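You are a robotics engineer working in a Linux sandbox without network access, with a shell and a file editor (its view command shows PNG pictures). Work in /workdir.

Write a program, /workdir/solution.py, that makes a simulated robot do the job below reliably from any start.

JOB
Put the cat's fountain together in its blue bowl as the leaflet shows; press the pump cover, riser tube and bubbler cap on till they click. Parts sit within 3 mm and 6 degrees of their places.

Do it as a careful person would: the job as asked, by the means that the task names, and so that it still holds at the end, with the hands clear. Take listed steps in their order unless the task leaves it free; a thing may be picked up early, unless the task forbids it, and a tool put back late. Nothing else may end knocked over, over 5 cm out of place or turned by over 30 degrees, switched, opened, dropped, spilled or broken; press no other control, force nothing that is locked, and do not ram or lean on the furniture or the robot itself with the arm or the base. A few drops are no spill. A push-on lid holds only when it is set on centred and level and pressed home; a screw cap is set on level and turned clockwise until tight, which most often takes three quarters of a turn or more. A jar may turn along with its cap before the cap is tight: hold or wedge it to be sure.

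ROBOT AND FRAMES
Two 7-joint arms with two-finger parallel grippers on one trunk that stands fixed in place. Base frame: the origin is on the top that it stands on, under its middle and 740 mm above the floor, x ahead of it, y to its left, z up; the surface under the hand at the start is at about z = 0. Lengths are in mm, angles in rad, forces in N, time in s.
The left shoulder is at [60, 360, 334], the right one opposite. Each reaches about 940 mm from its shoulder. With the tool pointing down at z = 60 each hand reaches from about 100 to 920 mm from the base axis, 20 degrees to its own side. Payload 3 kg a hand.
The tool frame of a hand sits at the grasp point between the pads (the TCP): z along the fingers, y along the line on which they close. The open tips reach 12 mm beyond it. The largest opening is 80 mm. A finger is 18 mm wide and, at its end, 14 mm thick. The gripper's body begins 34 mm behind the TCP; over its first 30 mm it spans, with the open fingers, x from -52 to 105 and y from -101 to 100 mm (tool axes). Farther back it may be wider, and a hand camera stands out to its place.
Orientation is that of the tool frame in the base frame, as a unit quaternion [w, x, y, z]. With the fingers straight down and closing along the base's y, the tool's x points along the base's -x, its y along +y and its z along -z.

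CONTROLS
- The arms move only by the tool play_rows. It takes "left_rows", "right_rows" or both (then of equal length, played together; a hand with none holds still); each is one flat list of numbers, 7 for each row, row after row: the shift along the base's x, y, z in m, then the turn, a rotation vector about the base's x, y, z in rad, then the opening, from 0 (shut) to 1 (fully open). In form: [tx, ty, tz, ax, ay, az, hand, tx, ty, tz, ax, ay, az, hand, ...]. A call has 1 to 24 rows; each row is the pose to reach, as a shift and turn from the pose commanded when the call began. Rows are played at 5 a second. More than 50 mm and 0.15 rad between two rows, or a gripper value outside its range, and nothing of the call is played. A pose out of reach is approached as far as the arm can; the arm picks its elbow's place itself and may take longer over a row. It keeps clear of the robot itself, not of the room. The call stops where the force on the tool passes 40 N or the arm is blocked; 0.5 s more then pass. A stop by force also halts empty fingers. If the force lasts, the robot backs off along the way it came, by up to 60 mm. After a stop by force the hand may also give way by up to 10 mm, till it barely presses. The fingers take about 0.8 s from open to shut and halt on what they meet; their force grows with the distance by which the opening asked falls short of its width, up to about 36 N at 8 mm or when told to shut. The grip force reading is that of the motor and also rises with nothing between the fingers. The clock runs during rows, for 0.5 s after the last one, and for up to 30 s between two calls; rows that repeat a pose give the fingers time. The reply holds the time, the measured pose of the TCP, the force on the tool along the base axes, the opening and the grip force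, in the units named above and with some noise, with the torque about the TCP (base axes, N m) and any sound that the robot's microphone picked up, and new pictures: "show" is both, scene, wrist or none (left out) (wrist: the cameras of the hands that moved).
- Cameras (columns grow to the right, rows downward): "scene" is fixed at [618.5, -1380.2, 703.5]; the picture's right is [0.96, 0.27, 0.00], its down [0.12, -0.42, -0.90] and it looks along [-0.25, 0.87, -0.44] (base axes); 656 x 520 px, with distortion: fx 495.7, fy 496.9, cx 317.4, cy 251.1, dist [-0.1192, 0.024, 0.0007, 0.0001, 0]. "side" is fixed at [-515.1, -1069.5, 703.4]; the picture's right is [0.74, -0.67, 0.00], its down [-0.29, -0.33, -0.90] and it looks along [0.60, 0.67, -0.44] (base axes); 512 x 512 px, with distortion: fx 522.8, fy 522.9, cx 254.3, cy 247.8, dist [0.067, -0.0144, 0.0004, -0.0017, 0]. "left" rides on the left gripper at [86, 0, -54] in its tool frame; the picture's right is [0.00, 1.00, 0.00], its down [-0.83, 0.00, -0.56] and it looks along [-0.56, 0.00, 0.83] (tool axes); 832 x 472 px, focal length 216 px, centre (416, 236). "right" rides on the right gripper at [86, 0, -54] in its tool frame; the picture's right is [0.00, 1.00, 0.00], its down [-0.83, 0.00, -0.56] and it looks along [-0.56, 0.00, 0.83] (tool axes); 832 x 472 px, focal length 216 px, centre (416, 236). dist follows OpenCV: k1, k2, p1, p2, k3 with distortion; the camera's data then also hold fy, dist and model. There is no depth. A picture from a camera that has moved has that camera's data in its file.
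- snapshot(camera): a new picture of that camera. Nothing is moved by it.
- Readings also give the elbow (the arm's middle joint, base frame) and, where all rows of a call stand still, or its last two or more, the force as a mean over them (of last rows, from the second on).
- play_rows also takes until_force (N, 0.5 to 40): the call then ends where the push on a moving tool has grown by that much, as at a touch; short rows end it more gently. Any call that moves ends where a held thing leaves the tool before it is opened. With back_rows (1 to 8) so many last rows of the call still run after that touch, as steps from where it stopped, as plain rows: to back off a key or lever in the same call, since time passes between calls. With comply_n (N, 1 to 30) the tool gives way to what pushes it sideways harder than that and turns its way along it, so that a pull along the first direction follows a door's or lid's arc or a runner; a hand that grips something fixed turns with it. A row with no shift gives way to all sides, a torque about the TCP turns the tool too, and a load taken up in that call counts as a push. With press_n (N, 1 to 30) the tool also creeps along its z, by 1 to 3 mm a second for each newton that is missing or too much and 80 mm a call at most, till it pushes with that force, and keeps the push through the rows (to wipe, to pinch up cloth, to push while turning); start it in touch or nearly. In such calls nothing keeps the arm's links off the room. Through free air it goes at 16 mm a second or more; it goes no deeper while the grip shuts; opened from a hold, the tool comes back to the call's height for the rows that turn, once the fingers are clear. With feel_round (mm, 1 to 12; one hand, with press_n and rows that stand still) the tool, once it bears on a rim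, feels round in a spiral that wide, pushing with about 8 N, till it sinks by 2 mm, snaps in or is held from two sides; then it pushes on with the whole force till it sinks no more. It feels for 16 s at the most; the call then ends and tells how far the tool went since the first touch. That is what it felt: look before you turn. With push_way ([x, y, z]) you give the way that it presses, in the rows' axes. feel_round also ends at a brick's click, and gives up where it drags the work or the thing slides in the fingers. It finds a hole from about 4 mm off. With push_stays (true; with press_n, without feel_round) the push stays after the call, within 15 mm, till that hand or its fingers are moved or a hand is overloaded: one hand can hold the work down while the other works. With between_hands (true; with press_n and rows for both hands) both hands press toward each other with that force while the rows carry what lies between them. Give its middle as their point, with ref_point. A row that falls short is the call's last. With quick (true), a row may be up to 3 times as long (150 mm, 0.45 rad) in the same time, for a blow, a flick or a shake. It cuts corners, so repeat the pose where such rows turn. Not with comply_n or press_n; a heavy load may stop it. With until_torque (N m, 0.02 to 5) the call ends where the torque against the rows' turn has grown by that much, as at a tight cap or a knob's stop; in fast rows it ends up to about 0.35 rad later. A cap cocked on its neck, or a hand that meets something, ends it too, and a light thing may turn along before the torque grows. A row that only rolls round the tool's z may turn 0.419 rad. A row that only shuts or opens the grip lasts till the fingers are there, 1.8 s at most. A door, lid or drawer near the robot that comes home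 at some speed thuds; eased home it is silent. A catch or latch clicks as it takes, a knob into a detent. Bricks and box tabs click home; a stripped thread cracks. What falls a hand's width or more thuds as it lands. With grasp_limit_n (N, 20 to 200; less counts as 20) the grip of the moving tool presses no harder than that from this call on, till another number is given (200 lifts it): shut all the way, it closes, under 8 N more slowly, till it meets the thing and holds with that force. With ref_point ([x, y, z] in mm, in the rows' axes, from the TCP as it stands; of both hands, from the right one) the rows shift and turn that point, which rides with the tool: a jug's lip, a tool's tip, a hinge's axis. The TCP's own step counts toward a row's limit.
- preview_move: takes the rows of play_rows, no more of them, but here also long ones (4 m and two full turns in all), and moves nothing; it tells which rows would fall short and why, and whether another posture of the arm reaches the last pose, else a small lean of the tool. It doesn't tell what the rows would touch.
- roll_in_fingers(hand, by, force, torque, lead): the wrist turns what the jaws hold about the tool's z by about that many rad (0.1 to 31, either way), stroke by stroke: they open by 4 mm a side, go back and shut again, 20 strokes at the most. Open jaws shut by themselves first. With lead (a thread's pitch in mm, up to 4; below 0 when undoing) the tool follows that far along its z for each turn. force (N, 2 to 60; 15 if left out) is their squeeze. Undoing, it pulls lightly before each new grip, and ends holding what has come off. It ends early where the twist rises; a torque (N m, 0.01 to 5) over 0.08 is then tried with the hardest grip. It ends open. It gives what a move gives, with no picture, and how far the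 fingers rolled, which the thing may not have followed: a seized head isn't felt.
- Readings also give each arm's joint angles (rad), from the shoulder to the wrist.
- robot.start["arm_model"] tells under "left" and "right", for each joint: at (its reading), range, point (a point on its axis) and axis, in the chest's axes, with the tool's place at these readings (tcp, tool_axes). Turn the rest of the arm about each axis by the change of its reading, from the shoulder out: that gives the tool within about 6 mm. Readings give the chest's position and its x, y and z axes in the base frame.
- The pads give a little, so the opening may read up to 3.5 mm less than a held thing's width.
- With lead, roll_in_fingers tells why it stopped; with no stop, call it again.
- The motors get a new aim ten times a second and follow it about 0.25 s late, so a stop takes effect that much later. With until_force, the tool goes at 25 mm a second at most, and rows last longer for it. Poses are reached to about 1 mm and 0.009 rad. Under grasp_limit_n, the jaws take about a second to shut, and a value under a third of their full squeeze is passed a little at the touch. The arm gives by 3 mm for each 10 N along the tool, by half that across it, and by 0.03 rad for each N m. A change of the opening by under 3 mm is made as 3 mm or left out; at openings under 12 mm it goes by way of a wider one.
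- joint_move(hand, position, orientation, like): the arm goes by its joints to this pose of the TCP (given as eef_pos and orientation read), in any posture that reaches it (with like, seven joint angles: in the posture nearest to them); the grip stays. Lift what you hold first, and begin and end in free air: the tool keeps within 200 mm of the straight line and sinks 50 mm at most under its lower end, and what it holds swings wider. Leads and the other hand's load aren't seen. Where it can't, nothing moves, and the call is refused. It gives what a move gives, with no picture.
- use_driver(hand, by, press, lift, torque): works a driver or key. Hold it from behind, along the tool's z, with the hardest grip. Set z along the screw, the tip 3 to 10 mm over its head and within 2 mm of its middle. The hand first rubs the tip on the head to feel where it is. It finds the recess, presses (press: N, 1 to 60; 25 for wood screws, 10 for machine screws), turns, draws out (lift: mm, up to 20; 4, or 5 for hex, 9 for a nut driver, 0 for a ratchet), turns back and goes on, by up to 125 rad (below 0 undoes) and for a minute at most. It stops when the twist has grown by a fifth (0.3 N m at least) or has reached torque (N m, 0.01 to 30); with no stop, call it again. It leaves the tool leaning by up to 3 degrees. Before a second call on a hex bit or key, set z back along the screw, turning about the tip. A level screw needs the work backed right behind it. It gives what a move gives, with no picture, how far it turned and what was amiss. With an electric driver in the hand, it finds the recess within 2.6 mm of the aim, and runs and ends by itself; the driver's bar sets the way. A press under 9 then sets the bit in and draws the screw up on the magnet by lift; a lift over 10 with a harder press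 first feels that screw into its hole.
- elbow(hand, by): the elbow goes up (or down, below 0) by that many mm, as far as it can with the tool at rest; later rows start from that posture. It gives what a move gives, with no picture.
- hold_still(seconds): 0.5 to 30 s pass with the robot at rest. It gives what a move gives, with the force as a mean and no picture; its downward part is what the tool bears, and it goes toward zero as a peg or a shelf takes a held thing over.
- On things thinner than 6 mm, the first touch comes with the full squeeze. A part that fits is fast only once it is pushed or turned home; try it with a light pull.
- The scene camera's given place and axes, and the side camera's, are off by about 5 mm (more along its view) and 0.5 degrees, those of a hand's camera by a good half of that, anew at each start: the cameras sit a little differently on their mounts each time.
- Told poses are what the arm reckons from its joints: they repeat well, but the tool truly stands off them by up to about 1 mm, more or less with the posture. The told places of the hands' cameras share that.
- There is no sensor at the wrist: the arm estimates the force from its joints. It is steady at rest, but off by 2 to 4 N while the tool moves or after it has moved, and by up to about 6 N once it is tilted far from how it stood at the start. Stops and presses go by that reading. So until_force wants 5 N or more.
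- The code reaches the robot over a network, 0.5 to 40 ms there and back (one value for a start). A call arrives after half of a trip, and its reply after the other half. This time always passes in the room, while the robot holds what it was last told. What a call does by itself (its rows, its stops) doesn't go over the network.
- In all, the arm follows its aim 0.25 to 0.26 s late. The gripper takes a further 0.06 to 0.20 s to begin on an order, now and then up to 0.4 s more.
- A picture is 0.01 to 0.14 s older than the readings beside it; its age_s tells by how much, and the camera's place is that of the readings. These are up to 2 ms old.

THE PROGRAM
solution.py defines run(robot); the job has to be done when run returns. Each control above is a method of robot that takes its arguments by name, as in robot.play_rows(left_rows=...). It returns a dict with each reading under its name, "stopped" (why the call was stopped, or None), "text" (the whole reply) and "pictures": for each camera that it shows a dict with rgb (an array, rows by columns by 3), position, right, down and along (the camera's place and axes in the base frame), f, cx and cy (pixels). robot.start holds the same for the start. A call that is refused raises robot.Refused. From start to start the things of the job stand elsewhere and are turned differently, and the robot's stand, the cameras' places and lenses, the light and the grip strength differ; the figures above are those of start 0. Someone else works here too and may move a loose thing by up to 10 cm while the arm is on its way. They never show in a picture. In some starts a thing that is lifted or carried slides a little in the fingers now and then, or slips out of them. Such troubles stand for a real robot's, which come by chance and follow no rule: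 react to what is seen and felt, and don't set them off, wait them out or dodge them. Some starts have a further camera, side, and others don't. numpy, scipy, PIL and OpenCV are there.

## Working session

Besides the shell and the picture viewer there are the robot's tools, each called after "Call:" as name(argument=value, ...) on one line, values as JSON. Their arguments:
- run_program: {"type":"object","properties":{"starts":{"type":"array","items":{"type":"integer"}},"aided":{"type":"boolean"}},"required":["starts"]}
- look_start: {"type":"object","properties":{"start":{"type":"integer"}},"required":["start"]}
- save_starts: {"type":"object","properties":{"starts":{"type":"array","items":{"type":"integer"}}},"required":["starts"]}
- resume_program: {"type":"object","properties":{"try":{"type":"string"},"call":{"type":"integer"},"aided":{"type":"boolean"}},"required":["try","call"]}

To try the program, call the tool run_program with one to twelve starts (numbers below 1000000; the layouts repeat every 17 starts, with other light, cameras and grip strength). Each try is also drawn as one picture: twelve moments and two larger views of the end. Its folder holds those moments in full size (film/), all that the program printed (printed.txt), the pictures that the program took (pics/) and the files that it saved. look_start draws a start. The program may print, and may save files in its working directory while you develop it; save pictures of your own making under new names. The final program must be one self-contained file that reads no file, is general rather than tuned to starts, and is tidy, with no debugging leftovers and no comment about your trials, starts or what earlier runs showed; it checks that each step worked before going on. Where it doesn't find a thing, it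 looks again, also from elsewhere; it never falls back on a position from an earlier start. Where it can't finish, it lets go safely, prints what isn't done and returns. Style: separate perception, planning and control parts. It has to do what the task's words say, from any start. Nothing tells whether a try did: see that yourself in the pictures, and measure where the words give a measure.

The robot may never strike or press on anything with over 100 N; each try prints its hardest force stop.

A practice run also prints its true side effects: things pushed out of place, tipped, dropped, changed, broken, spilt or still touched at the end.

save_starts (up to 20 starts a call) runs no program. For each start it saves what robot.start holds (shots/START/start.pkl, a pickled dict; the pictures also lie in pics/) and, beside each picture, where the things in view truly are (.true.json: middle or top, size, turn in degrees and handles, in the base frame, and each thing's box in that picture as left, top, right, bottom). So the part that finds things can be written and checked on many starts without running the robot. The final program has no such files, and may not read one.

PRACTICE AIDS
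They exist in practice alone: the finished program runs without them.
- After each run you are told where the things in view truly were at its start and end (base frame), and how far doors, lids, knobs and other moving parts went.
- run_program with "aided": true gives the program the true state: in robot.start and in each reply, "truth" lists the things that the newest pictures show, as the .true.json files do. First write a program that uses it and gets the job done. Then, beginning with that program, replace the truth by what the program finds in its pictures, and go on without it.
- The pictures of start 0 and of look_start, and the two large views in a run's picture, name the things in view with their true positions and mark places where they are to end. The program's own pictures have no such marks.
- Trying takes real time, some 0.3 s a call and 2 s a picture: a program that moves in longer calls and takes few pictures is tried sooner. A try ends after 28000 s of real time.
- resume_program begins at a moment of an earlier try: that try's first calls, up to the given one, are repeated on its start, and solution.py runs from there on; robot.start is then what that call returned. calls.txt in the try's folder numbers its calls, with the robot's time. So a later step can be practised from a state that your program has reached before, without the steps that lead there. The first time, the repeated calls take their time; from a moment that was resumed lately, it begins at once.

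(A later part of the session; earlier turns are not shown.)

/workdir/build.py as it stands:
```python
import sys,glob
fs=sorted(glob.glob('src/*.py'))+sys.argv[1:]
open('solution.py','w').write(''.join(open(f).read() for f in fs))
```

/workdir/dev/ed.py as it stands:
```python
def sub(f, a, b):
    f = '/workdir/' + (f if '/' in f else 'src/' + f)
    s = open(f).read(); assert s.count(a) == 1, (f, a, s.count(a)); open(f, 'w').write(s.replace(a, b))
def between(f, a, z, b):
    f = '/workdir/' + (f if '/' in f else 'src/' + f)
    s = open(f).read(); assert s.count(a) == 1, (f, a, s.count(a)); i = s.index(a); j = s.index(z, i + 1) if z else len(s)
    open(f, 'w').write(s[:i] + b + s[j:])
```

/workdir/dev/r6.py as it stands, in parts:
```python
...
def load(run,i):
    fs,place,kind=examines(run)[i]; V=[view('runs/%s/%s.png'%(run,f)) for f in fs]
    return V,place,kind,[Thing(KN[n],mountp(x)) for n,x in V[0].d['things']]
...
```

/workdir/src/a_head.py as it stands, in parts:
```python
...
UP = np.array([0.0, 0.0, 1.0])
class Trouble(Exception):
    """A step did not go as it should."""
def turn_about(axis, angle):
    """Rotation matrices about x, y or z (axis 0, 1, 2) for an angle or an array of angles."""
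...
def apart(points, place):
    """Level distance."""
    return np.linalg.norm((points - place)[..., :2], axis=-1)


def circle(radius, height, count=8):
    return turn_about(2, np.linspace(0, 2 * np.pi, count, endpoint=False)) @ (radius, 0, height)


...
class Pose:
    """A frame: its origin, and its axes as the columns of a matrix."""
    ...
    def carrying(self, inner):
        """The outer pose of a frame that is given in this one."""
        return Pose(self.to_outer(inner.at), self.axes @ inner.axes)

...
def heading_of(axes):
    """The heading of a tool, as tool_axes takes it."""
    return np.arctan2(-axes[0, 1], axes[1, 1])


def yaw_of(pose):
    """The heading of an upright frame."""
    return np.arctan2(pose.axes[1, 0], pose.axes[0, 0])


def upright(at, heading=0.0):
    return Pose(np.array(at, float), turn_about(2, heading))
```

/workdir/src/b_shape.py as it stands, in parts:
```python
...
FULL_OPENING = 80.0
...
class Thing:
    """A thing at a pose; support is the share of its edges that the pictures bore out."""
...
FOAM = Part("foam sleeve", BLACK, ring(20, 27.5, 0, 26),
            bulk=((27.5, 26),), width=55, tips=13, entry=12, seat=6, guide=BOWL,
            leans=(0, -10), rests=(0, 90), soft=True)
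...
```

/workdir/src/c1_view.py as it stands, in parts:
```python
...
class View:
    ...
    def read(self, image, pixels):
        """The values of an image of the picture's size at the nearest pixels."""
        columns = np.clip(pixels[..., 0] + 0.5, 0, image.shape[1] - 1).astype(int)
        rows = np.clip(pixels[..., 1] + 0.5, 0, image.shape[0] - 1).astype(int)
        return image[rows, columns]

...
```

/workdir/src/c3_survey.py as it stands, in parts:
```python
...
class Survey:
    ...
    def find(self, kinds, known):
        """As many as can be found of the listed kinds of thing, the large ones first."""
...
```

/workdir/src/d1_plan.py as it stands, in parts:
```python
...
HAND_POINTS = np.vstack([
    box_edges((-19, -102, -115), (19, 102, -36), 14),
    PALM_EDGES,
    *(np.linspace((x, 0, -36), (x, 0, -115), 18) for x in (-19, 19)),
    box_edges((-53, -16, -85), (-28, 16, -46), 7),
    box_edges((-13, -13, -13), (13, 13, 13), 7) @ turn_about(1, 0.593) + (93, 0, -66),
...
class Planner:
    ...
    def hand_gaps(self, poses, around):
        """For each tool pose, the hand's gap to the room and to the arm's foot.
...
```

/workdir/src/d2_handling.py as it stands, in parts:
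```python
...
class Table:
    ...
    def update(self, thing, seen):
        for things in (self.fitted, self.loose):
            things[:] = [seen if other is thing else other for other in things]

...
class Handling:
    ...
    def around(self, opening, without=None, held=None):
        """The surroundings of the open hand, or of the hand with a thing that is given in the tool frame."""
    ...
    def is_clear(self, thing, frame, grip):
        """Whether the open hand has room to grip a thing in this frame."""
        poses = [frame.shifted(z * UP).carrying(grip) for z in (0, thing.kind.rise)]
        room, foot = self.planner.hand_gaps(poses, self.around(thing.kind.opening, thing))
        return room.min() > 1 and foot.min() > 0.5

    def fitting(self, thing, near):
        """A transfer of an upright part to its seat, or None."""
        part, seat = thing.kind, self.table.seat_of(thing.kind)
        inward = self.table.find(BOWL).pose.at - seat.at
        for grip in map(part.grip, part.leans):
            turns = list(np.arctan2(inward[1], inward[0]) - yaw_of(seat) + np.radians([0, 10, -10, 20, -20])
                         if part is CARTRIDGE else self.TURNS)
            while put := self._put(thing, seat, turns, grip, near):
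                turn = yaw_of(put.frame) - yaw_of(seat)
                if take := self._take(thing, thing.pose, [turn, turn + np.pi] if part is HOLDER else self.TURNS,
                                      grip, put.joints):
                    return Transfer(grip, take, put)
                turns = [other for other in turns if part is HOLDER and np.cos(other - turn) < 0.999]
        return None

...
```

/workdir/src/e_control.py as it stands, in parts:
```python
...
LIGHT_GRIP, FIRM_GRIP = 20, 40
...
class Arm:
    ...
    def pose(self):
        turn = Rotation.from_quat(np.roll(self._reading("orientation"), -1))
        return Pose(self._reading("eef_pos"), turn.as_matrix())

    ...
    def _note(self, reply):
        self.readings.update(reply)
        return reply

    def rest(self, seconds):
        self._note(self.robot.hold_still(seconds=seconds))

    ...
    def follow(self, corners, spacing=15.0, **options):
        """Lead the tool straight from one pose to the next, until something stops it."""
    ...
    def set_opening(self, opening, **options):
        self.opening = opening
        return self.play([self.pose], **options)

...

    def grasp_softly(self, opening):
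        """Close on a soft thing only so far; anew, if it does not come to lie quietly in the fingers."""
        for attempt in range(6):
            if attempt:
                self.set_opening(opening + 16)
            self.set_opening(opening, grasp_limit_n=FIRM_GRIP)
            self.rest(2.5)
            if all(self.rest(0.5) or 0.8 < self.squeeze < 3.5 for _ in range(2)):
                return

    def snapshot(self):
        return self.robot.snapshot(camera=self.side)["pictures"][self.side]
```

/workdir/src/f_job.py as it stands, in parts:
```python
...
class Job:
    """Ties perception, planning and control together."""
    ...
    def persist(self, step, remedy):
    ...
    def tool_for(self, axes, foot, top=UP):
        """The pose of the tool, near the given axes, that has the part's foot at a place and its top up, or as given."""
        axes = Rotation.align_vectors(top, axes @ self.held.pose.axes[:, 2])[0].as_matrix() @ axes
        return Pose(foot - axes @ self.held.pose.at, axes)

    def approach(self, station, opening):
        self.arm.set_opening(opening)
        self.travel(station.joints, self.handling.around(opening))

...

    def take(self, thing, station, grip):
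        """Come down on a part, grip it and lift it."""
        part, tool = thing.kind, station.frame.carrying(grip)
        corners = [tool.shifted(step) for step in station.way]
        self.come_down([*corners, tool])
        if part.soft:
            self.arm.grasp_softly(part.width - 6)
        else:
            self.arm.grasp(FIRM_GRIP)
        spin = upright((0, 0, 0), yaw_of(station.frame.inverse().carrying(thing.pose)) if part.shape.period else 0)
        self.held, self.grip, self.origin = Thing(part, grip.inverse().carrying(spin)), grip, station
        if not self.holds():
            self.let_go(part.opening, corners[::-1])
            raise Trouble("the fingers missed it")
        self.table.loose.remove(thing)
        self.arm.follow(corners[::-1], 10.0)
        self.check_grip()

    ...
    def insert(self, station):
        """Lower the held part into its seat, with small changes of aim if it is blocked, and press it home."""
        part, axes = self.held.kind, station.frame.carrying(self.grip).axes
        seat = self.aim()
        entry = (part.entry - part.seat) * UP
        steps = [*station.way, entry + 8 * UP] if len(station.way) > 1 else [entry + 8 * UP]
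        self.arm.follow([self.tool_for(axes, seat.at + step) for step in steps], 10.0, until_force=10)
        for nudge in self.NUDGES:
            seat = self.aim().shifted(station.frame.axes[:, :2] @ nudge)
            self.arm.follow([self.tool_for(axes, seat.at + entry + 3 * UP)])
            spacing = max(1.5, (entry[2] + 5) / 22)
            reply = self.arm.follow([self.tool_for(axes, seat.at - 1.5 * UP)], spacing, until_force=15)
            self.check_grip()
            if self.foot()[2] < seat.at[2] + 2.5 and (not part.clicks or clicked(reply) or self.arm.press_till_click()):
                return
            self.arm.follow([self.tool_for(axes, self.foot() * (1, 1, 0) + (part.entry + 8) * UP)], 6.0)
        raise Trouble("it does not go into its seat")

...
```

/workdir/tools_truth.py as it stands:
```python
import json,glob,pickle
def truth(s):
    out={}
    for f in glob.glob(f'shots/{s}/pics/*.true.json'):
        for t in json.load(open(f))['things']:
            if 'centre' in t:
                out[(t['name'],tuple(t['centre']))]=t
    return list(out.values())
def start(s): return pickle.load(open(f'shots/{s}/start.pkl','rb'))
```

```bash
cd /workdir; for r in 035_start204 035_start209 035_start312; do echo $r; cat runs/$r/foam.txt | cut -c1-230; done
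```

```text
035_start204
40 49 49.6/1.8 49.6/1.4 L 49.6/1.4 49.6/1.8 49.6/1.5 49.6/1.8 49.6/1.5 0
20 49 48.8/2.1 48.8/1.8 L 48.8/1.6 48.8/1.7 48.8/2.3 48.8/1.8 48.8/1.7 1
40 47.5 47.4/2.1 47.4/2.0 L 47.4/2.3 47.4/1.4 47.4/2.1 47.4/1.7 47.4/2.8 1
40 49 47.6/2.4 47.6/2.7 L 47.6/2.7 47.6/2.1 47.6/2.6 47.6/2.5 47.6/2.2 1
20 49 49.2/1.8 49.2/1.3 L 49.2/1.9 49.2/2.0 49.2/1.6 49.2/1.5 49.2/2.0 0
40 47.5 47.8/2.4 47.8/2.0 L 47.8/2.2 47.8/2.5 47.8/1.9 47.8/2.2 47.8/2.4 1
40 49 49.2/1.3 49.2/1.8 L 49.2/1.1 49.2/1.3 49.2/1.6 49.2/1.5 49.2/1.2 1
20 49 47.6/2.3 47.6/2.5 L 47.6/2.4 47.6/2.1 47.6/2.4 47.6/1.9 47.6/1.9 1
40 47.5 48.0/1.9 48.0/1.7 L 48.0/2.3 48.0/2.0 48.0/2.0 48.0/1.9 48.0/1.8 0
40 49 49.2/1.8 49.8/3.3 L 49.6/3.3! 49.2/1.8 49.2/1.5 49.2/1.5 49.2/1.5 0
20 49 49.6/1.5 49.6/1.7 L 49.6/2.2 49.4/1.4 49.4/1.0 49.4/1.8 49.4/1.2 0
40 47.5 48.0/1.6 48.0/1.8 L 48.0/1.6 48.0/1.9 48.0/1.5 48.0/1.8 48.0/2.3 0
40 49 48.8/1.5 48.8/1.3 L 48.8/1.4 48.8/1.4 48.8/1.3 48.8/1.6 48.8/0.9 1
20 49 49.2/1.9 49.2/1.4 L 49.2/1.0 49.2/1.4 49.2/1.3 49.2/1.4 49.2/1.6 1
40 47.5 48.0/1.9 47.8/1.5 L 47.8/1.7 47.8/2.0 47.8/1.5 47.8/1.4 47.8/2.2 1
40 49 49.4/1.2 49.4/1.1 L 49.4/1.2 49.4/1.6 49.4/1.3 49.4/1.1 49.4/1.2 0
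20 49 49.4/1.5 49.6/1.9 L 49.4/1.5 49.4/1.7 49.6/1.4 49.6/2.0 49.6/1.4 0
40 47.5 48.2/2.5 48.2/2.8 L 48.0/1.6 48.2/2.3 48.0/2.1 48.0/2.0 48.2/1.2 1
40 49 49.6/2.6 49.6/1.7 L 49.4/1.0 49.4/1.0 49.4/0.8 49.4/1.2 49.4/0.9 1
20 49 50.2/5.4 50.4/5.1 | 49.6/4.4 50.2/4.7 | 49.6/4.2 49.2/4.1 | 50.2/5.2 50.2/4.9 | 50.2/3.6 50.2/4.9 | 50.4/5.4 50.6/5.5 L 50.2/5.3 50.0/4.3 50.2/4.8 49.8/3.7 49.6/2.0 9
40 47.5 48.2/2.0 48.0/1.9 L 48.2/1.4 48.0/1.7 48.0/1.4 48.2/2.1 48.2/1.8 0
40 49 50.4/4.9 50.4/6.0 | 49.6/5.1 50.0/5.8 | 50.2/4.8 50.2/4.8 | 50.2/5.7 50.8/6.5 | 48.8/6.2 49.0/6.7 | 50.2/6.3 50.0/6.6 L 50.0/5.4 49.6/4.6 49.8/5.2 49.2/3.5 49.2/3.2 6
20 49 49.8/2.7 49.6/1.7 L 50.8/5.5 49.6/5.0 49.2/3.2 49.2/3.7 49.2/4.1 6
40 47.5 48.0/2.0 48.0/2.3 L 47.8/1.6 47.8/2.6 48.0/2.3 47.8/0.9 48.0/1.8 0
40 49 48.4/3.6 48.4/2.9 | 48.6/2.8 48.2/1.5 L 48.2/1.4 48.4/2.4 49.2/1.2 49.2/1.7 49.2/0.7 12
20 49 50.0/2.8 50.0/3.7 | 48.8/3.1 48.8/3.2 L 49.2/3.9 48.6/0.0 49.2/1.9 49.2/1.4 49.2/1.6 12
40 47.5 49.2/6.6 49.2/5.8 | 48.8/5.6 48.8/5.0 | 48.4/5.8 48.2/4.9 | 48.2/4.8 48.0/5.1 | 48.2/5.3 48.0/4.7 | 48.8/7.0 48.4/6.4 L 48.4/6.3 47.6/3.7 47.8/4.6 48.2/5.6 48.0/4.8 8
40 49 49.8/3.9 50.2/5.6 | 48.6/5.4 48.6/5.2 | 50.0/6.1 50.0/6.6 | 50.4/6.7 50.2/6.0 | 49.0/6.7 48.8/6.7 | 50.2/7.0 49.6/4.4 L 49.8/5.8 49.6/4.2 49.2/3.8 49.2/3.7 48.6/1.3 10
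20 49 50.2/4.8 50.4/4.8 | 50.0/4.8 50.0/6.0 | 50.4/5.8 50.4/5.3 | 49.0/6.1 48.8/3.8 | 42.4/8.9 50.8/7.1 | 49.8/6.1 50.0/6.4 L 49.6/5.0 49.6/4.8 49.4/4.7 49.4/4.7 49.4/4.1 2
40 47.5 48.4/3.4 48.2/2.6 L 48.4/3.5 48.4/5.4 47.8/4.7 47.8/4.1 47.8/3.8 2
035_start209
40 49 50.2/2.6 50.0/4.6 | 48.5/5.3 48.5/5.6 | 49.6/4.7 49.6/5.5 | 49.1/4.6 50.6/11.1 | 47.9/5.9 47.7/5.5 | 48.3/5.9 47.9/5.7 L 48.3/6.4 47.5/3.1 47.7/4.2 47.7/4.4 47.7/4.2 2
20 49 43.5/1.0 49.1/2.7 L 47.5/22.3 49.6/0.1! 49.6/0.1 49.6/0.4 49.4/0.1 14
40 47.5 47.7/5.9 47.2/2.0 | 48.1/1.8 47.9/1.8 L 47.9/1.9 47.9/1.4 47.9/1.3 47.9/1.7 47.9/2.0 1
40 49 47.7/1.3 47.7/1.5 L 47.7/1.9 47.7/2.1 47.7/1.7 47.7/2.0 47.7/2.3 1
20 49 49.1/1.5 49.1/1.4 L 49.1/1.3 49.1/1.4 49.1/1.2 49.1/1.2 49.1/1.9 1
40 47.5 47.2/1.9 47.5/1.1 L 47.9/1.3 47.9/1.4 47.9/1.4 47.9/1.2 47.9/1.2 0
40 49 49.6/2.8 50.2/3.7 | 48.7/3.5 48.7/4.1 | 47.7/3.6 47.9/4.1 | 50.0/3.4 50.0/3.7 | 50.0/2.1 42.0/8.0 | 47.5/2.9 47.9/3.5 L 48.3/4.5 48.5/5.4 48.3/5.4 47.9/2.8 48.1/4.6 7
20 49 49.6/1.9 49.6/1.8 L 49.4/1.6 49.4/1.0 49.4/1.2 49.4/1.7 49.4/1.1 -1
40 47.5 49.1/3.5 47.9/0.7 | 47.0/2.6 47.5/3.7 | 46.4/4.0 46.2/2.9 | 45.8/2.4 46.0/3.2 L 46.4/4.5 47.2/7.3 46.2/4.7 46.0/3.3 46.4/3.8 7
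40 49 49.1/0.2 43.3/9.9 | 48.5/1.4 48.7/1.8 L 48.5/1.4 48.5/1.1 48.5/1.2 48.5/0.9 48.5/0.9 1
20 49 48.7/5.0 48.9/5.2 | 47.9/5.6 47.9/6.2 | 50.4/4.6 50.4/5.1 | 50.2/0.2 49.1/5.2 | 49.1/6.4 48.9/5.7 | 47.7/4.5 47.9/5.3 L 48.1/6.2 47.9/6.0 49.4/2.5 49.1/1.2 49.1/1.7 12
40 47.5 46.6/5.7 46.6/5.3 | 46.2/4.3 46.2/4.8 | 47.2/4.6 47.2/4.1 | 48.5/4.3 48.5/4.6 | 46.4/3.8 46.2/4.2 | 46.8/4.7 46.6/4.2 L 47.2/6.8 47.0/5.1 46.8/5.4 46.8/4.6 46.4/3.9 7
40 49 48.1/4.9 48.5/6.4 | 50.2/5.1 50.4/5.3 | 50.2/4.3 50.2/4.4 | 50.0/3.7 50.0/3.7 | 48.5/4.3 48.5/4.5 | 50.2/4.4 50.2/4.5 L 50.2/3.9 49.4/5.2 50.0/3.6 50.2/2.8 50.2/4.7 8
20 49 49.4/2.0 49.1/1.9 L 49.6/2.0 49.1/1.5 48.9/1.3 48.9/1.5 48.9/1.3 3
40 47.5 48.3/3.2 48.3/3.0 L 48.3/3.6 48.7/6.8 48.1/4.9 48.3/4.6 48.1/5.3 2
40 49 47.9/2.4 47.7/1.4 L 47.7/1.7 47.7/1.4 47.7/2.2 47.7/2.3 47.5/1.5 0
20 49 48.3/6.7 47.9/5.8 | 50.0/6.3 49.8/6.1 | 50.2/6.2 50.0/5.3 | 50.2/6.1 50.0/5.4 | 47.5/4.6 48.1/6.5 | 48.9/3.7 50.0/6.7 L 50.0/6.3! 49.6/5.1 49.8/4.8 49.6/4.6 49.1/3.5 7
40 47.5 46.6/6.5 46.2/5.4 | 46.8/5.7 47.0/6.0 | 47.0/0.4 48.7/4.3 | 47.2/5.2 47.0/4.0 | 48.5/4.4 48.5/3.6 | 46.4/4.6 46.2/3.7 L 46.8/6.2 46.6/5.6 45.8/2.2 46.6/1.8 46.6/1.4 12
40 49 49.4/3.0 49.4/2.6 L 49.8/3.4 48.5/2.0! 49.8/5.9 49.1/3.4 48.5/1.9 9
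20 49 49.4/5.1 49.4/4.9 | 47.7/5.1 47.5/4.8 | 48.1/23.8 51.2/5.2 | 48.3/7.9 47.2/5.5 | 47.5/5.3 47.7/6.4 | 47.9/5.4 47.7/5.9 L 47.5/4.2 47.5/4.9 49.1/1.0 46.2/17.2 48.9/1.4 12
40 47.5 47.9/5.5 45.1/2.8 | 47.2/5.9 47.0/6.5 | 46.4/5.4 46.4/5.5 | 49.1/4.4 48.7/4.7 | 47.0/7.9 48.9/4.4 | 49.1/3.8 48.9/1.3 L 48.3/1.8 47.2/0.1 47.2/0.3! 47.2/0.4! 47.2/0.4! 13
40 49 48.3/4.2 48.5/4.7 | 49.8/3.5 50.0/4.5 | 48.5/3.5 48.7/4.4 | 50.0/3.6 50.2/3.4 | 48.7/3.7 48.9/3.7 | 48.3/1.7 49.1/2.8 L 49.4/0.0 49.4/0.9! 49.1/0.1 49.1/0.1! 49.1/0.1 12
20 49 47.9/1.5 47.9/1.6 L 47.9/1.5 47.9/1.0 47.9/1.2 47.9/1.4 47.9/1.1 0
40 47.5 47.9/1.3 47.9/2.2 L 47.9/1.7 47.9/1.1 47.9/2.0 47.9/1.8 47.9/1.0 1
40 49 48.5/2.8 48.5/2.9 L 48.5/2.2 48.3/1.2 48.1/1.0 48.3/1.4 48.1/1.7 0
20 49 50.0/1.9 44.1/13.9 | 49.4/1.7 49.4/0.9 L 49.4/1.9 49.4/1.2 49.4/1.2 49.4/1.2 49.4/1.6 -1
40 47.5 44.9/20.0 48.5/4.4 | 46.8/5.1 46.4/3.9 | 49.1/6.1 49.1/6.6 | 49.4/9.8 47.2/5.0 | 44.9/20.5 48.7/5.5 | 46.2/4.0 46.4/5.9 L 46.6/6.4 46.2/5.5 47.9/0.0 47.5/1.4 47.7/1.9 12
40 49 50.0/4.7 50.0/4.0 | 48.9/5.0 48.7/3.6 | 50.2/5.3 50.2/4.4 | 49.6/4.2 50.4/5.4 | 50.4/5.7 50.0/3.8 | 48.7/5.9 48.5/6.0 L 48.7/6.1 48.3/3.7 48.1/3.5 48.1/3.2 48.1/3.8 8
20 49 48.9/4.9 48.9/5.5 | 47.9/6.1 47.7/5.4 | 49.4/0.1 50.6/5.2 | 49.1/0.0 48.5/1.1 | 47.9/5.2 47.7/5.4 | 48.7/0.0 49.4/10.9 L 51.0/6.3 49.1/1.5 49.1/2.0 49.1/1.3 49.1/1.0 12
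40 47.5 48.7/4.7 48.7/4.2 | 49.6/5.1 47.9/0.2 | 48.9/5.3 48.7/4.9 | 47.0/6.0 47.0/5.5 | 48.1/6.0 47.9/2.8 | 46.2/4.5 46.6/6.3 L 46.4/5.6 48.3/7.0 48.3/8.9 47.7/2.3 47.7/1.6 12
035_start312
40 49 49.1/4.8 50.2/3.3 | 47.9/1.9 48.1/2.6 L 47.9/2.2 47.9/2.4 48.1/1.9 48.1/1.7 48.1/2.3 1
20 49 48.3/2.3 48.3/2.1 L 48.3/2.1 48.3/2.3 48.3/1.8 48.3/2.0 48.3/1.8 0
40 47.5 46.9/0.7 47.3/2.5 | 46.4/2.3 46.4/2.1 L 46.4/2.9 46.4/2.4 46.4/3.1 46.4/2.7 46.4/2.8 0
40 49 49.0/2.5 50.2/2.5 L 42.2/8.0! 49.3/0.1 49.3/0.0 49.3/0.0! 49.3/0.0 13
20 49 48.6/6.2 50.2/6.8 | 47.8/5.4 47.8/5.5 | 47.4/4.3 47.3/3.3 | 48.5/3.7 48.6/4.7 | 49.8/3.2 50.2/4.7 | 50.3/4.7 50.2/3.5 L 49.6/5.9 49.1/0.0! 49.1/0.0 49.1/0.1 49.1/0.1 12
40 47.5 47.9/2.4 48.3/2.9 L 47.9/2.2 47.8/1.5 47.8/1.8 47.8/1.8 47.8/1.8 1
40 49 48.1/3.9 48.3/4.8 | 48.1/5.0 48.3/4.3 | 50.2/4.7 47.8/18.9 | 48.6/4.9 48.6/4.9 | 49.0/4.7 48.6/3.8 | 48.3/4.6 47.9/4.5 L 48.6/5.2 47.9/3.9 47.9/4.0 48.1/3.9 47.9/3.9 2
20 49 49.6/2.2 49.6/2.5 L 50.0/3.4 49.8/4.2 49.3/3.5 49.6/4.4 48.8/2.0 9
40 47.5 48.5/2.8 47.9/1.8 L 48.1/2.8 47.3/0.0! 47.3/0.1 47.3/0.0 47.3/0.0 12
40 49 49.5/2.0 49.1/1.4 L 49.1/1.3 49.1/2.2 49.1/1.3 49.1/2.1 49.1/1.0 1
20 49 47.8/1.4 47.8/1.8 L 47.8/2.3 47.8/1.9 47.8/1.8 47.8/1.5 47.8/2.1 1
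40 47.5 45.9/2.4 45.9/2.3 L 45.9/2.8 45.9/2.4 45.9/2.5 45.9/2.6 45.9/2.5 0
40 49 50.3/4.7 50.3/4.9 | 48.6/4.5 48.3/3.9 | 48.6/4.4 48.6/5.0 | 49.8/2.9 50.2/4.1 | 49.8/3.6 49.5/2.9 | 49.5/2.5 49.6/3.0 L 50.3/4.6 49.6/5.0 49.6/5.5 49.6/5.0 49.8/5.4 3
20 49 49.1/0.8 49.1/1.5 | 48.5/2.1 48.5/2.0 L 48.5/1.7 48.5/1.6 48.5/1.5 48.5/1.7 48.5/1.5 1
40 47.5 48.6/6.5 49.0/6.6 | 47.3/6.1 46.9/5.4 | 48.6/6.2 48.3/5.2 | 46.9/5.9 46.6/4.8 | 46.2/3.7 46.9/5.8 | 48.5/2.9 48.5/3.1 L 48.5/3.1 45.6/0.1! 48.5/0.0 48.5/0.1 48.5/0.1 12
40 49 50.0/3.4 49.6/2.8 L 50.0/5.1 49.8/5.4 49.5/5.0 49.5/4.7 49.1/3.2 7
20 49 49.1/1.7 49.5/2.8 L 49.3/2.0 49.3/1.7 49.1/1.3 49.1/1.3 49.1/1.7 2
40 47.5 46.4/1.9 46.4/2.6 L 46.4/2.3 46.4/2.4 46.4/2.4 46.4/2.9 46.4/3.0 1
40 49 47.9/3.7 47.9/3.1 | 49.0/4.0 48.8/3.2 | 49.0/4.9 48.6/4.1 | 50.3/5.1 50.3/4.1 | 50.2/4.0 50.3/5.4 | 50.7/5.5 50.2/5.9 L 49.6/5.1 49.6/4.8 49.6/4.6 49.5/4.3 49.1/2.8 6
20 49 48.3/5.9 47.9/5.6 | 48.3/7.3 47.8/5.3 | 47.9/6.2 47.6/5.3 | 47.8/5.3 48.3/6.4 | 49.5/4.3 50.2/6.9 | 48.1/6.6 47.4/4.4 L 47.6/5.4 50.2/0.1 50.3/0.1! 50.3/0.3 50.2/0.0 13
40 47.5 47.9/1.5 47.9/2.3 L 47.9/2.0 47.9/1.9 47.9/1.8 47.9/2.0 47.9/2.1 1
40 49 47.8/5.4 47.4/5.0 | 50.0/5.4 50.2/6.3 | 47.9/0.4 49.6/5.0 | 50.5/3.6 49.5/2.3 | 48.6/5.9 49.0/6.5 | 49.3/0.0 48.6/6.0 L 49.0/6.5 48.3/4.2 48.5/5.0 47.9/4.5 47.9/3.4 8
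20 49 49.5/4.8 49.8/5.7 | 48.5/4.0 48.8/5.3 | 47.4/4.3 47.6/3.8 | 47.9/5.8 47.6/5.5 | 49.5/1.1 49.1/0.1 | 47.4/4.7 47.6/4.4 L 48.3/6.2 46.8/2.4 47.8/1.7 47.8/2.1 47.8/2.0 12
40 47.5 47.1/4.0 46.9/3.2 | 48.5/4.2 48.6/4.1 | 46.6/4.8 46.8/5.1 | 46.4/6.7 46.2/5.7 | 46.9/5.5 46.9/6.2 | 48.6/5.8 48.3/6.0 L 48.6/7.1 47.9/5.1 47.8/4.0 47.6/3.0 47.1/2.4 8
40 49 50.3/4.9 47.4/4.9 | 50.2/3.4 50.3/4.7 | 50.3/3.6 49.1/3.8 | 50.0/4.3 50.0/3.2 | 50.0/3.9 50.0/3.9 | 49.5/9.8 50.0/3.1 L 49.6/2.8 49.5/1.9 49.5/1.5 49.5/1.8 49.5/1.7 8
20 49 50.7/4.2 49.6/3.3 | 49.3/0.4 50.2/3.5 | 49.6/2.2 50.3/4.6 | 48.3/4.5 48.3/4.8 | 50.3/4.4 50.3/4.1 | 47.3/4.2 47.6/4.5 L 47.8/4.0 47.8/5.2 50.2/3.0 49.1/0.1 48.8/1.3 12
40 47.5 46.6/6.5 46.1/5.0 | 50.2/6.5 48.3/1.8 | 48.6/4.9 48.5/3.7 | 47.8/3.2 49.1/10.6 | 46.6/2.8 46.4/2.3 L 46.4/2.1 46.4/2.3 46.4/2.0 46.4/2.3 46.4/2.3 1
40 49 48.6/5.4 48.8/5.3 | 50.3/0.5 42.8/1.5 | 47.8/5.7 51.3/10.2 | 49.6/3.1 49.8/3.4 L 50.8/6.7 49.3/3.9 48.1/2.2 48.1/1.8 48.1/1.8 12
20 49 47.8/4.5 47.8/4.9 | 49.5/3.1 49.8/3.7 | 47.8/3.6 47.9/4.9 | 48.5/3.4 48.5/3.0 L 49.3/5.1 48.8/0.0! 48.8/0.0 48.8/0.1 48.8/0.0 12
40 47.5 46.6/2.1 46.6/2.5 L 46.6/2.2 46.6/2.4 46.6/1.9 46.6/2.8 46.6/2.2 0
```

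```bash
cd /workdir; cat > dev/foam5.py <<'E'


def run(robot):
    j = Job(robot); arm = j.arm
    j.persist(j.prepare, lambda: None)
    thing = j.table.find(FOAM); tr = j.handling.fitting(thing, j.at_bowl)
    j.approach(tr.take, 67)
    axes0 = tr.take.frame.carrying(tr.grip).axes
    def foam():
        r = robot.snapshot(camera='right')
        return [t for t in r['truth'] if t['name'] == 'foam sleeve'][0]
    def still(s=0.5): arm.rest(s); return arm.squeeze
    out = open('foam.txt', 'w'); rng = np.random.default_rng(1)
    for n in range(130):
        f = foam()
        if n == 0: print(f, file=out)
        if f.get('tilt', 0) > 8 or f['centre'][2] > 15 or apart(np.array(f['centre']), thing.pose.at) > 30: print('lost', f['centre'], f.get('tilt')); break
        yaw = rng.uniform(-22, 22); dx = rng.choice([0, 0, -3, 3]); z = rng.choice([24, 24, 20])
        axes = turn_about(2, np.radians(yaw)) @ axes0
        home = np.array([*f['centre'][:2], z]) + dx * axes[:, 0]
        if n == 0: arm.follow([Pose(home + 25 * UP, axes)])
        arm.follow([Pose(home, axes)], until_force=10)
        arm.set_opening(48, grasp_limit_n=40)
        still(2); a = [still(), still()]; w = arm.width
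        g = foam()
        print(n, '%.1f' % np.degrees(heading_of(arm.pose.axes)), f['turn'] if 'turn' in f else f, g.get('turn'), dx, z, w, *a, file=out, flush=True)
        arm.set_opening(67)
E
python3 - <<'E'
import json,glob
f=glob.glob('/workdir/shots/0/**/*.true.json',recursive=True)[0]
d=json.load(open(f)); 
d=d if isinstance(d,list) else list(d.values())[0]
print([t for t in d if t['name']=='foam sleeve'])
E
```

```text
Traceback (most recent call last):
  File "<stdin>", line 5, in <module>
TypeError: 'float' object is not iterable
```

```bash
cd /workdir && python3 - <<'E'
import tools_truth as T
t=T.truth(0)
print(t['foam sleeve'] if isinstance(t,dict) else [x for x in t if x['name']=='foam sleeve'])
E
```

```text
[{'name': 'foam sleeve', 'centre': [225.0, -563.0, 13.0], 'size': [55.0, 55.0, 26.0], 'yaw': -90.0, 'tilt': 0, 'foot_top_z': [0.0, 26.0]}]
```

```bash
cd /workdir && sed -i "s/f\['turn'\] if 'turn' in f else f, g.get('turn')/f['yaw'], g['yaw']/" dev/foam5.py && python3 build.py dev/foam5.py
```

```text
(no output)
```

Call:
run_program(starts=[209,312,204], aided=true)

```text
start 209: the program ran to its end; ended at 809 s after 810 calls; force stops 0; side effects: none; picture: runs/036_start209/film.png
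truly, at the start (base frame, mm): fountain bowl middle [310.0, -350.0, 30.0], turned -90.0 degrees; pump motor middle [180.0, -285.0, 11.0], turned -86.0 degrees; impeller middle [154.0, -489.0, 18.0], turned -73.0 degrees; foam sleeve middle [195.0, -562.0, 13.0], turned -85.0 degrees; filter holder middle [375.0, -560.0, 11.0], turned -65.0 degrees; charcoal cartridge middle [218.0, -635.0, 8.0], turned -81.0 degrees; charcoal cartridge middle [192.0, -708.0, 8.0], turned -84.0 degrees; drinking disc middle [370.0, -134.0, 11.0], turned -92.0 degrees; spout cup middle [106.0, -156.0, 14.0], turned -111.0 degrees; pump cover middle [228.0, -172.0, 15.0], turned -71.0 degrees; riser tube middle [429.0, -715.0, 35.0], turned -114.0 degrees; bubbler cap middle [388.0, -757.0, 8.0], turned -81.0 degrees; white clothespin middle [235.0, 15.0, 8.0], turned 14.0 degrees; yellow t-shirt middle [416.0, 261.0, 2.0], its own corners (two of the hem, then the upper outer ends) [[166.0, 398.0, 2.0], [207.0, 67.0, 2.0], [561.0, 24.0, 3.0], [499.0, 525.0, 3.0]], the middle of its top edge [617.0, 285.0, 2.0], 100% lying open; fountain leaflet middle [603.0, -378.0, 133.0], turned -90.0 degrees
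truly, at the end (base frame, mm): fountain bowl middle [310.0, -350.0, 30.0], turned -90.0 degrees; pump motor middle [180.0, -285.0, 11.0], turned -86.0 degrees; impeller middle [154.0, -489.0, 18.0], turned -73.0 degrees; foam sleeve middle [176.0, -584.0, 13.0], turned -75.0 degrees; filter holder middle [375.0, -560.0, 11.0], turned -65.0 degrees; charcoal cartridge middle [218.0, -635.0, 8.0], turned -81.0 degrees; charcoal cartridge middle [192.0, -708.0, 8.0], turned -84.0 degrees; drinking disc middle [370.0, -134.0, 11.0], turned -92.0 degrees; spout cup middle [106.0, -156.0, 14.0], turned -111.0 degrees; pump cover middle [228.0, -172.0, 15.0], turned -71.0 degrees; riser tube middle [429.0, -715.0, 35.0], turned -114.0 degrees; bubbler cap middle [388.0, -757.0, 8.0], turned -81.0 degrees; impeller stand middle [154.0, -489.0, 6.0], turned -73.0 degrees; yellow t-shirt middle [416.0, 261.0, 2.0], its own corners (two of the hem, then the upper outer ends) [[166.0, 398.0, 2.0], [207.0, 67.0, 2.0], [561.0, 24.0, 3.0], [499.0, 525.0, 3.0]], the middle of its top edge [617.0, 285.0, 2.0], 100% lying open; white clothespin middle [235.0, 15.0, 8.0], turned 14.0 degrees; folded blue t-shirt middle [448.0, 672.0, 31.0], turned -89.0 degrees
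lost [176.0, -584.0, 13.0] 0

start 312: the program ran to its end; ended at 1046 s after 1066 calls; force stops 0; side effects: none; picture: runs/036_start312/film.png
truly, at the start (base frame, mm): fountain bowl middle [311.0, -349.0, 30.0], turned -90.0 degrees; pump motor middle [268.0, -153.0, 11.0], turned -87.0 degrees; impeller middle [167.0, -494.0, 18.0], turned -110.0 degrees; foam sleeve middle [213.0, -579.0, 13.0], turned -87.0 degrees; filter holder middle [375.0, -560.0, 11.0], turned -65.0 degrees; charcoal cartridge middle [129.0, -559.0, 8.0], turned -75.0 degrees; charcoal cartridge middle [177.0, -726.0, 8.0], turned -99.0 degrees; drinking disc middle [394.0, -135.0, 11.0], turned -94.0 degrees; spout cup middle [141.0, -66.0, 14.0], turned -77.0 degrees; pump cover middle [151.0, -191.0, 15.0], turned -125.0 degrees; riser tube middle [402.0, -712.0, 35.0], turned -120.0 degrees; bubbler cap middle [205.0, -779.0, 8.0], turned -102.0 degrees; fountain leaflet middle [607.0, -278.0, 133.0], turned -90.0 degrees; impeller stand middle [167.0, -494.0, 6.0], turned -110.0 degrees; white clothespin middle [235.0, 15.0, 8.0], turned 14.0 degrees
truly, at the end (base frame, mm): fountain bowl middle [311.0, -349.0, 30.0], turned -90.0 degrees; pump motor middle [268.0, -153.0, 11.0], turned -87.0 degrees; impeller middle [167.0, -494.0, 18.0], turned -110.0 degrees; foam sleeve middle [206.0, -578.0, 13.0], turned -86.0 degrees; filter holder middle [375.0, -560.0, 11.0], turned -65.0 degrees; charcoal cartridge middle [129.0, -559.0, 8.0], turned -75.0 degrees; charcoal cartridge middle [177.0, -726.0, 8.0], turned -99.0 degrees; drinking disc middle [394.0, -135.0, 11.0], turned -94.0 degrees; spout cup middle [141.0, -66.0, 14.0], turned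 -77.0 degrees; pump cover middle [151.0, -191.0, 15.0], turned -125.0 degrees; riser tube middle [402.0, -712.0, 35.0], turned -120.0 degrees; bubbler cap middle [205.0, -779.0, 8.0], turned -102.0 degrees; impeller stand middle [167.0, -494.0, 6.0], turned -110.0 degrees; yellow t-shirt middle [416.0, 261.0, 2.0], its own corners (two of the hem, then the upper outer ends) [[166.0, 398.0, 2.0], [207.0, 67.0, 2.0], [561.0, 24.0, 3.0], [499.0, 525.0, 3.0]], the middle of its top edge [617.0, 285.0, 2.0], 100% lying open; white clothespin middle [235.0, 15.0, 8.0], turned 14.0 degrees; folded blue t-shirt middle [448.0, 672.0, 31.0], turned -89.0 degrees

start 204: the program ran to its end; ended at 1066 s after 1066 calls; force stops 0; side effects: none; picture: runs/036_start204/film.png
truly, at the start (base frame, mm): fountain bowl middle [295.0, -346.0, 30.0], turned -91.0 degrees; pump motor middle [240.0, -209.0, 11.0], turned -78.0 degrees; impeller middle [137.0, -472.0, 18.0], turned -126.0 degrees; foam sleeve middle [225.0, -563.0, 13.0], turned -90.0 degrees; filter holder middle [375.0, -560.0, 11.0], turned -65.0 degrees; charcoal cartridge middle [109.0, -635.0, 8.0], turned -129.0 degrees; charcoal cartridge middle [209.0, -671.0, 8.0], turned -80.0 degrees; drinking disc middle [393.0, -149.0, 11.0], turned -91.0 degrees; spout cup middle [235.0, -74.0, 14.0], turned -115.0 degrees; pump cover middle [119.0, -163.0, 15.0], turned -65.0 degrees; riser tube middle [167.0, -575.0, 35.0], turned -64.0 degrees; bubbler cap middle [191.0, -785.0, 8.0], turned -108.0 degrees; fountain leaflet middle [605.0, -379.0, 133.0], turned -90.0 degrees
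truly, at the end (base frame, mm): fountain bowl middle [295.0, -346.0, 30.0], turned -91.0 degrees; impeller middle [137.0, -472.0, 18.0], turned -126.0 degrees; foam sleeve middle [234.0, -563.0, 13.0], turned -57.0 degrees; filter holder middle [375.0, -560.0, 11.0], turned -65.0 degrees; charcoal cartridge middle [109.0, -635.0, 8.0], turned -129.0 degrees; charcoal cartridge middle [209.0, -671.0, 8.0], turned -80.0 degrees; drinking disc middle [393.0, -149.0, 11.0], turned -91.0 degrees; spout cup middle [235.0, -74.0, 14.0], turned -115.0 degrees; pump cover middle [119.0, -163.0, 15.0], turned -65.0 degrees; riser tube middle [167.0, -575.0, 35.0], turned -64.0 degrees; bubbler cap middle [191.0, -785.0, 8.0], turned -108.0 degrees; impeller stand middle [137.0, -472.0, 6.0], turned -126.0 degrees; yellow t-shirt middle [416.0, 261.0, 2.0], its own corners (two of the hem, then the upper outer ends) [[166.0, 398.0, 2.0], [207.0, 67.0, 2.0], [561.0, 24.0, 3.0], [499.0, 525.0, 3.0]], the middle of its top edge [617.0, 285.0, 2.0], 100% lying open; fountain leaflet middle [605.0, -379.0, 133.0], turned -90.0 degrees; white clothespin middle [235.0, 15.0, 8.0], turned 14.0 degrees; folded blue t-shirt middle [448.0, 672.0, 31.0], turned -89.0 degrees
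```

```bash
cd /workdir && python3 - <<'E'
import numpy as np,glob
import cv2
R=[]
for k,f in enumerate(sorted(glob.glob('runs/036_*/foam.txt'))):
    for l in list(open(f))[1:]:
        R.append([k,*map(float,l.split())])
R=np.array(R)
# cols: run n heading yaw0 yaw1 dx z w f1 f2
rel=R[:,2]-R[:,4]; F=R[:,8:10].max(1); Fm=R[:,8:10].min(1)
quiet=(F<2.9)&(Fm>0.6)
print('quiet',quiet.mean(), 'by dx',[(d,quiet[R[:,5]==d].mean().round(2)) for d in (-3,0,3)],'by z',[(z,quiet[R[:,6]==z].mean().round(2)) for z in (20,24)])
for N in range(4,41):
    z=np.exp(1j*np.radians(rel)*N); print(N, round(abs(((quiet-quiet.mean())*z).mean()),3), end=' | ')
img=np.full((500,1200,3),255,np.uint8)
lo=rel.min()
for r,f,row in zip(rel,F,R):
    cv2.circle(img,(int((r-lo)/(rel.max()-lo)*1180)+10,int(490-min(f,10)*48)),4,[(255,0,0),(0,160,0),(0,0,255)][int(row[0])],-1 if row[6]==24 else 1)
print(lo,rel.max())
cv2.imwrite('pics/a.png',img)
E
```

```text
quiet 0.7086834733893558 by dx [(-3, np.float64(0.76)), (0, np.float64(0.63)), (3, np.float64(0.78))] by z [(20, np.float64(0.84)), (24, np.float64(0.64))]
4 0.029 | 5 0.035 | 6 0.039 | 7 0.041 | 8 0.043 | 9 0.047 | 10 0.052 | 11 0.057 | 12 0.06 | 13 0.058 | 14 0.049 | 15 0.036 | 16 0.021 | 17 0.012 | 18 0.011 | 19 0.022 | 20 0.041 | 21 0.062 | 22 0.076 | 23 0.08 | 24 0.072 | 25 0.056 | 26 0.037 | 27 0.023 | 28 0.014 | 29 0.008 | 30 0.009 | 31 0.019 | 32 0.03 | 33 0.038 | 34 0.042 | 35 0.043 | 36 0.042 | 37 0.04 | 38 0.037 | 39 0.034 | 40 0.03 | 178.6 269.4
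```

View /workdir/pics/a.png

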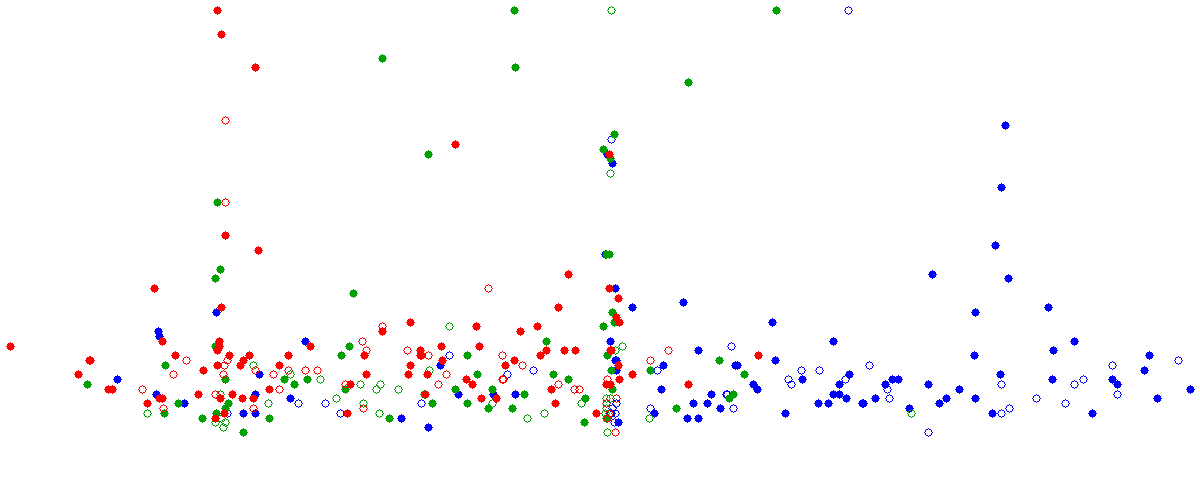

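```bash
cd /workdir; python3 - <<'E'
exec(open('dev/ed.py').read())
between('e_control.py','    def grasp_softly(self, opening):','    def snapshot','''    def grasp_softly(self, opening):
        """Close on a soft thing only so far; whether it comes to lie quietly in the fingers."""
        self.set_opening(opening, grasp_limit_n=FIRM_GRIP)
        widths, squeezes = [], []
        for seconds in (2.0, 0.5, 0.5):
            self.rest(seconds)
            widths.append(self.width)
            squeezes.append(self.squeeze)
        return np.ptp(widths) < 0.6 and 0.7 < min(squeezes) and max(squeezes) < 2.8

''')
sub('f_job.py','''            self.arm.grasp_softly(part.width - 6)
''','''            self.cradle(thing, station.frame, grip)
''')
sub('f_job.py','''    def take(self, thing, station, grip):
''','''    def cradle(self, thing, frame, grip):
        """Grip a soft part lightly; if that grip is unsteady, try it with the wrist turned a little."""
        frames = (frame.carrying(upright(0 * UP, turn)) for turn in (0.2, -0.2, 0.1, -0.1, 0.3, -0.3))
        others = (other for other in frames if self.handling.is_clear(thing, other, grip))
        while not self.arm.grasp_softly(thing.kind.width - 6.5) and (other := next(others, None)):
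            self.arm.set_opening(thing.kind.opening)
            self.arm.follow([other.carrying(grip)], until_force=10)

    def take(self, thing, station, grip):
''')
sub('d2_handling.py','''    def fitting(self, thing, near):
''','''    def palm_is_clear(self, tool):
        """Whether the gripper's body touches nothing at a pose."""
        return self.planner.hand_gaps([tool], replace(self.around(FULL_OPENING), hand=HAND_POINTS))[0].min() > 1

    def fitting(self, thing, near):
''')
sub('f_job.py','''            self.arm.follow([self.tool_for(axes, seat.at + entry + 3 * UP)])
''','''            if not self.handling.palm_is_clear(self.tool_for(axes, seat.at)):
                raise Trouble("it has shifted too far in the fingers")
            self.arm.follow([self.tool_for(axes, seat.at + entry + 3 * UP)])
''')
E
cat > dev/foam6.py <<'E'


def run(robot):
    j = Job(robot); arm = j.arm
    j.persist(j.prepare, lambda: None)
    thing = j.table.find(FOAM); tr = j.handling.fitting(thing, j.at_bowl)
    j.approach(tr.take, 67)
    def foam():
        r = robot.snapshot(camera='right')
        return [t for t in r['truth'] if t['name'] == 'foam sleeve'][0]
    def fmt(r): return '%.1f/%.1f%s' % (r['right_grip_width'], r['right_gripper_force'], '!' if r['stopped'] else '')
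    def still(s=0.5): return fmt(arm._note(robot.hold_still(seconds=s)))
    def goto(*ps, **k): return fmt(arm.follow([Pose(np.array(p, float), axes) for p in ps], 10.0, **k))
    res = []; out = open('foam.txt', 'w'); rng = np.random.default_rng(2); N = [0]
    gs = arm.grasp_softly
    def counted(o):
        ok = gs(o); N[0] += 1; a.append('%.1f/%.1f%s' % (arm.width, arm.squeeze, 'q' if ok else '')); return ok
    arm.grasp_softly = counted
    home0 = None
    for n in range(30):
        f = foam(); N[0] = 0; a = []
        if home0 is None: home0 = np.array([*f['centre'][:2], 0])
        if f.get('tilt', 0) > 8 or f['centre'][2] > 15 or apart(np.array(f['centre']), home0) > 30: print('lost', f['centre'], f.get('tilt')); break
        j.table.update(thing, thing := Thing(FOAM, upright([*f['centre'][:2], 0])))
        frame = upright(thing.pose.at, yaw_of(tr.take.frame) + rng.uniform(-0.26, 0.26)); axes = frame.carrying(tr.grip).axes
        home = np.array([*f['centre'][:2], 24]); back = home0 + 24 * UP
        if n == 0: goto(arm.pose.at + 30 * UP, home + 55 * UP)
        goto(home + 25 * UP); goto(home, until_force=10)
        j.cradle(thing, frame, tr.grip)
        a += ['L', goto(home + 12 * UP), goto(home + (8, 8, 20), back + (-8, -8, 12), back + 12 * UP), still(2), still(3), still(3)]
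        g = foam(); sunk = int(25 - g['centre'][2])
        if sunk < 10: goto(back + max(sunk, 0) * UP + 3 * UP, until_force=6); arm.follow([Pose(back + max(sunk, 0) * UP, axes)], 1.0, until_force=6)
        arm.set_opening(67); still(1); goto(arm.pose.at * (1, 1, 0) + 49 * UP)
        res.append((N[0], sunk))
        print(*a, sunk, file=out, flush=True)
    print(res)
E
python3 build.py dev/foam6.py
```

```text
(no output)
```

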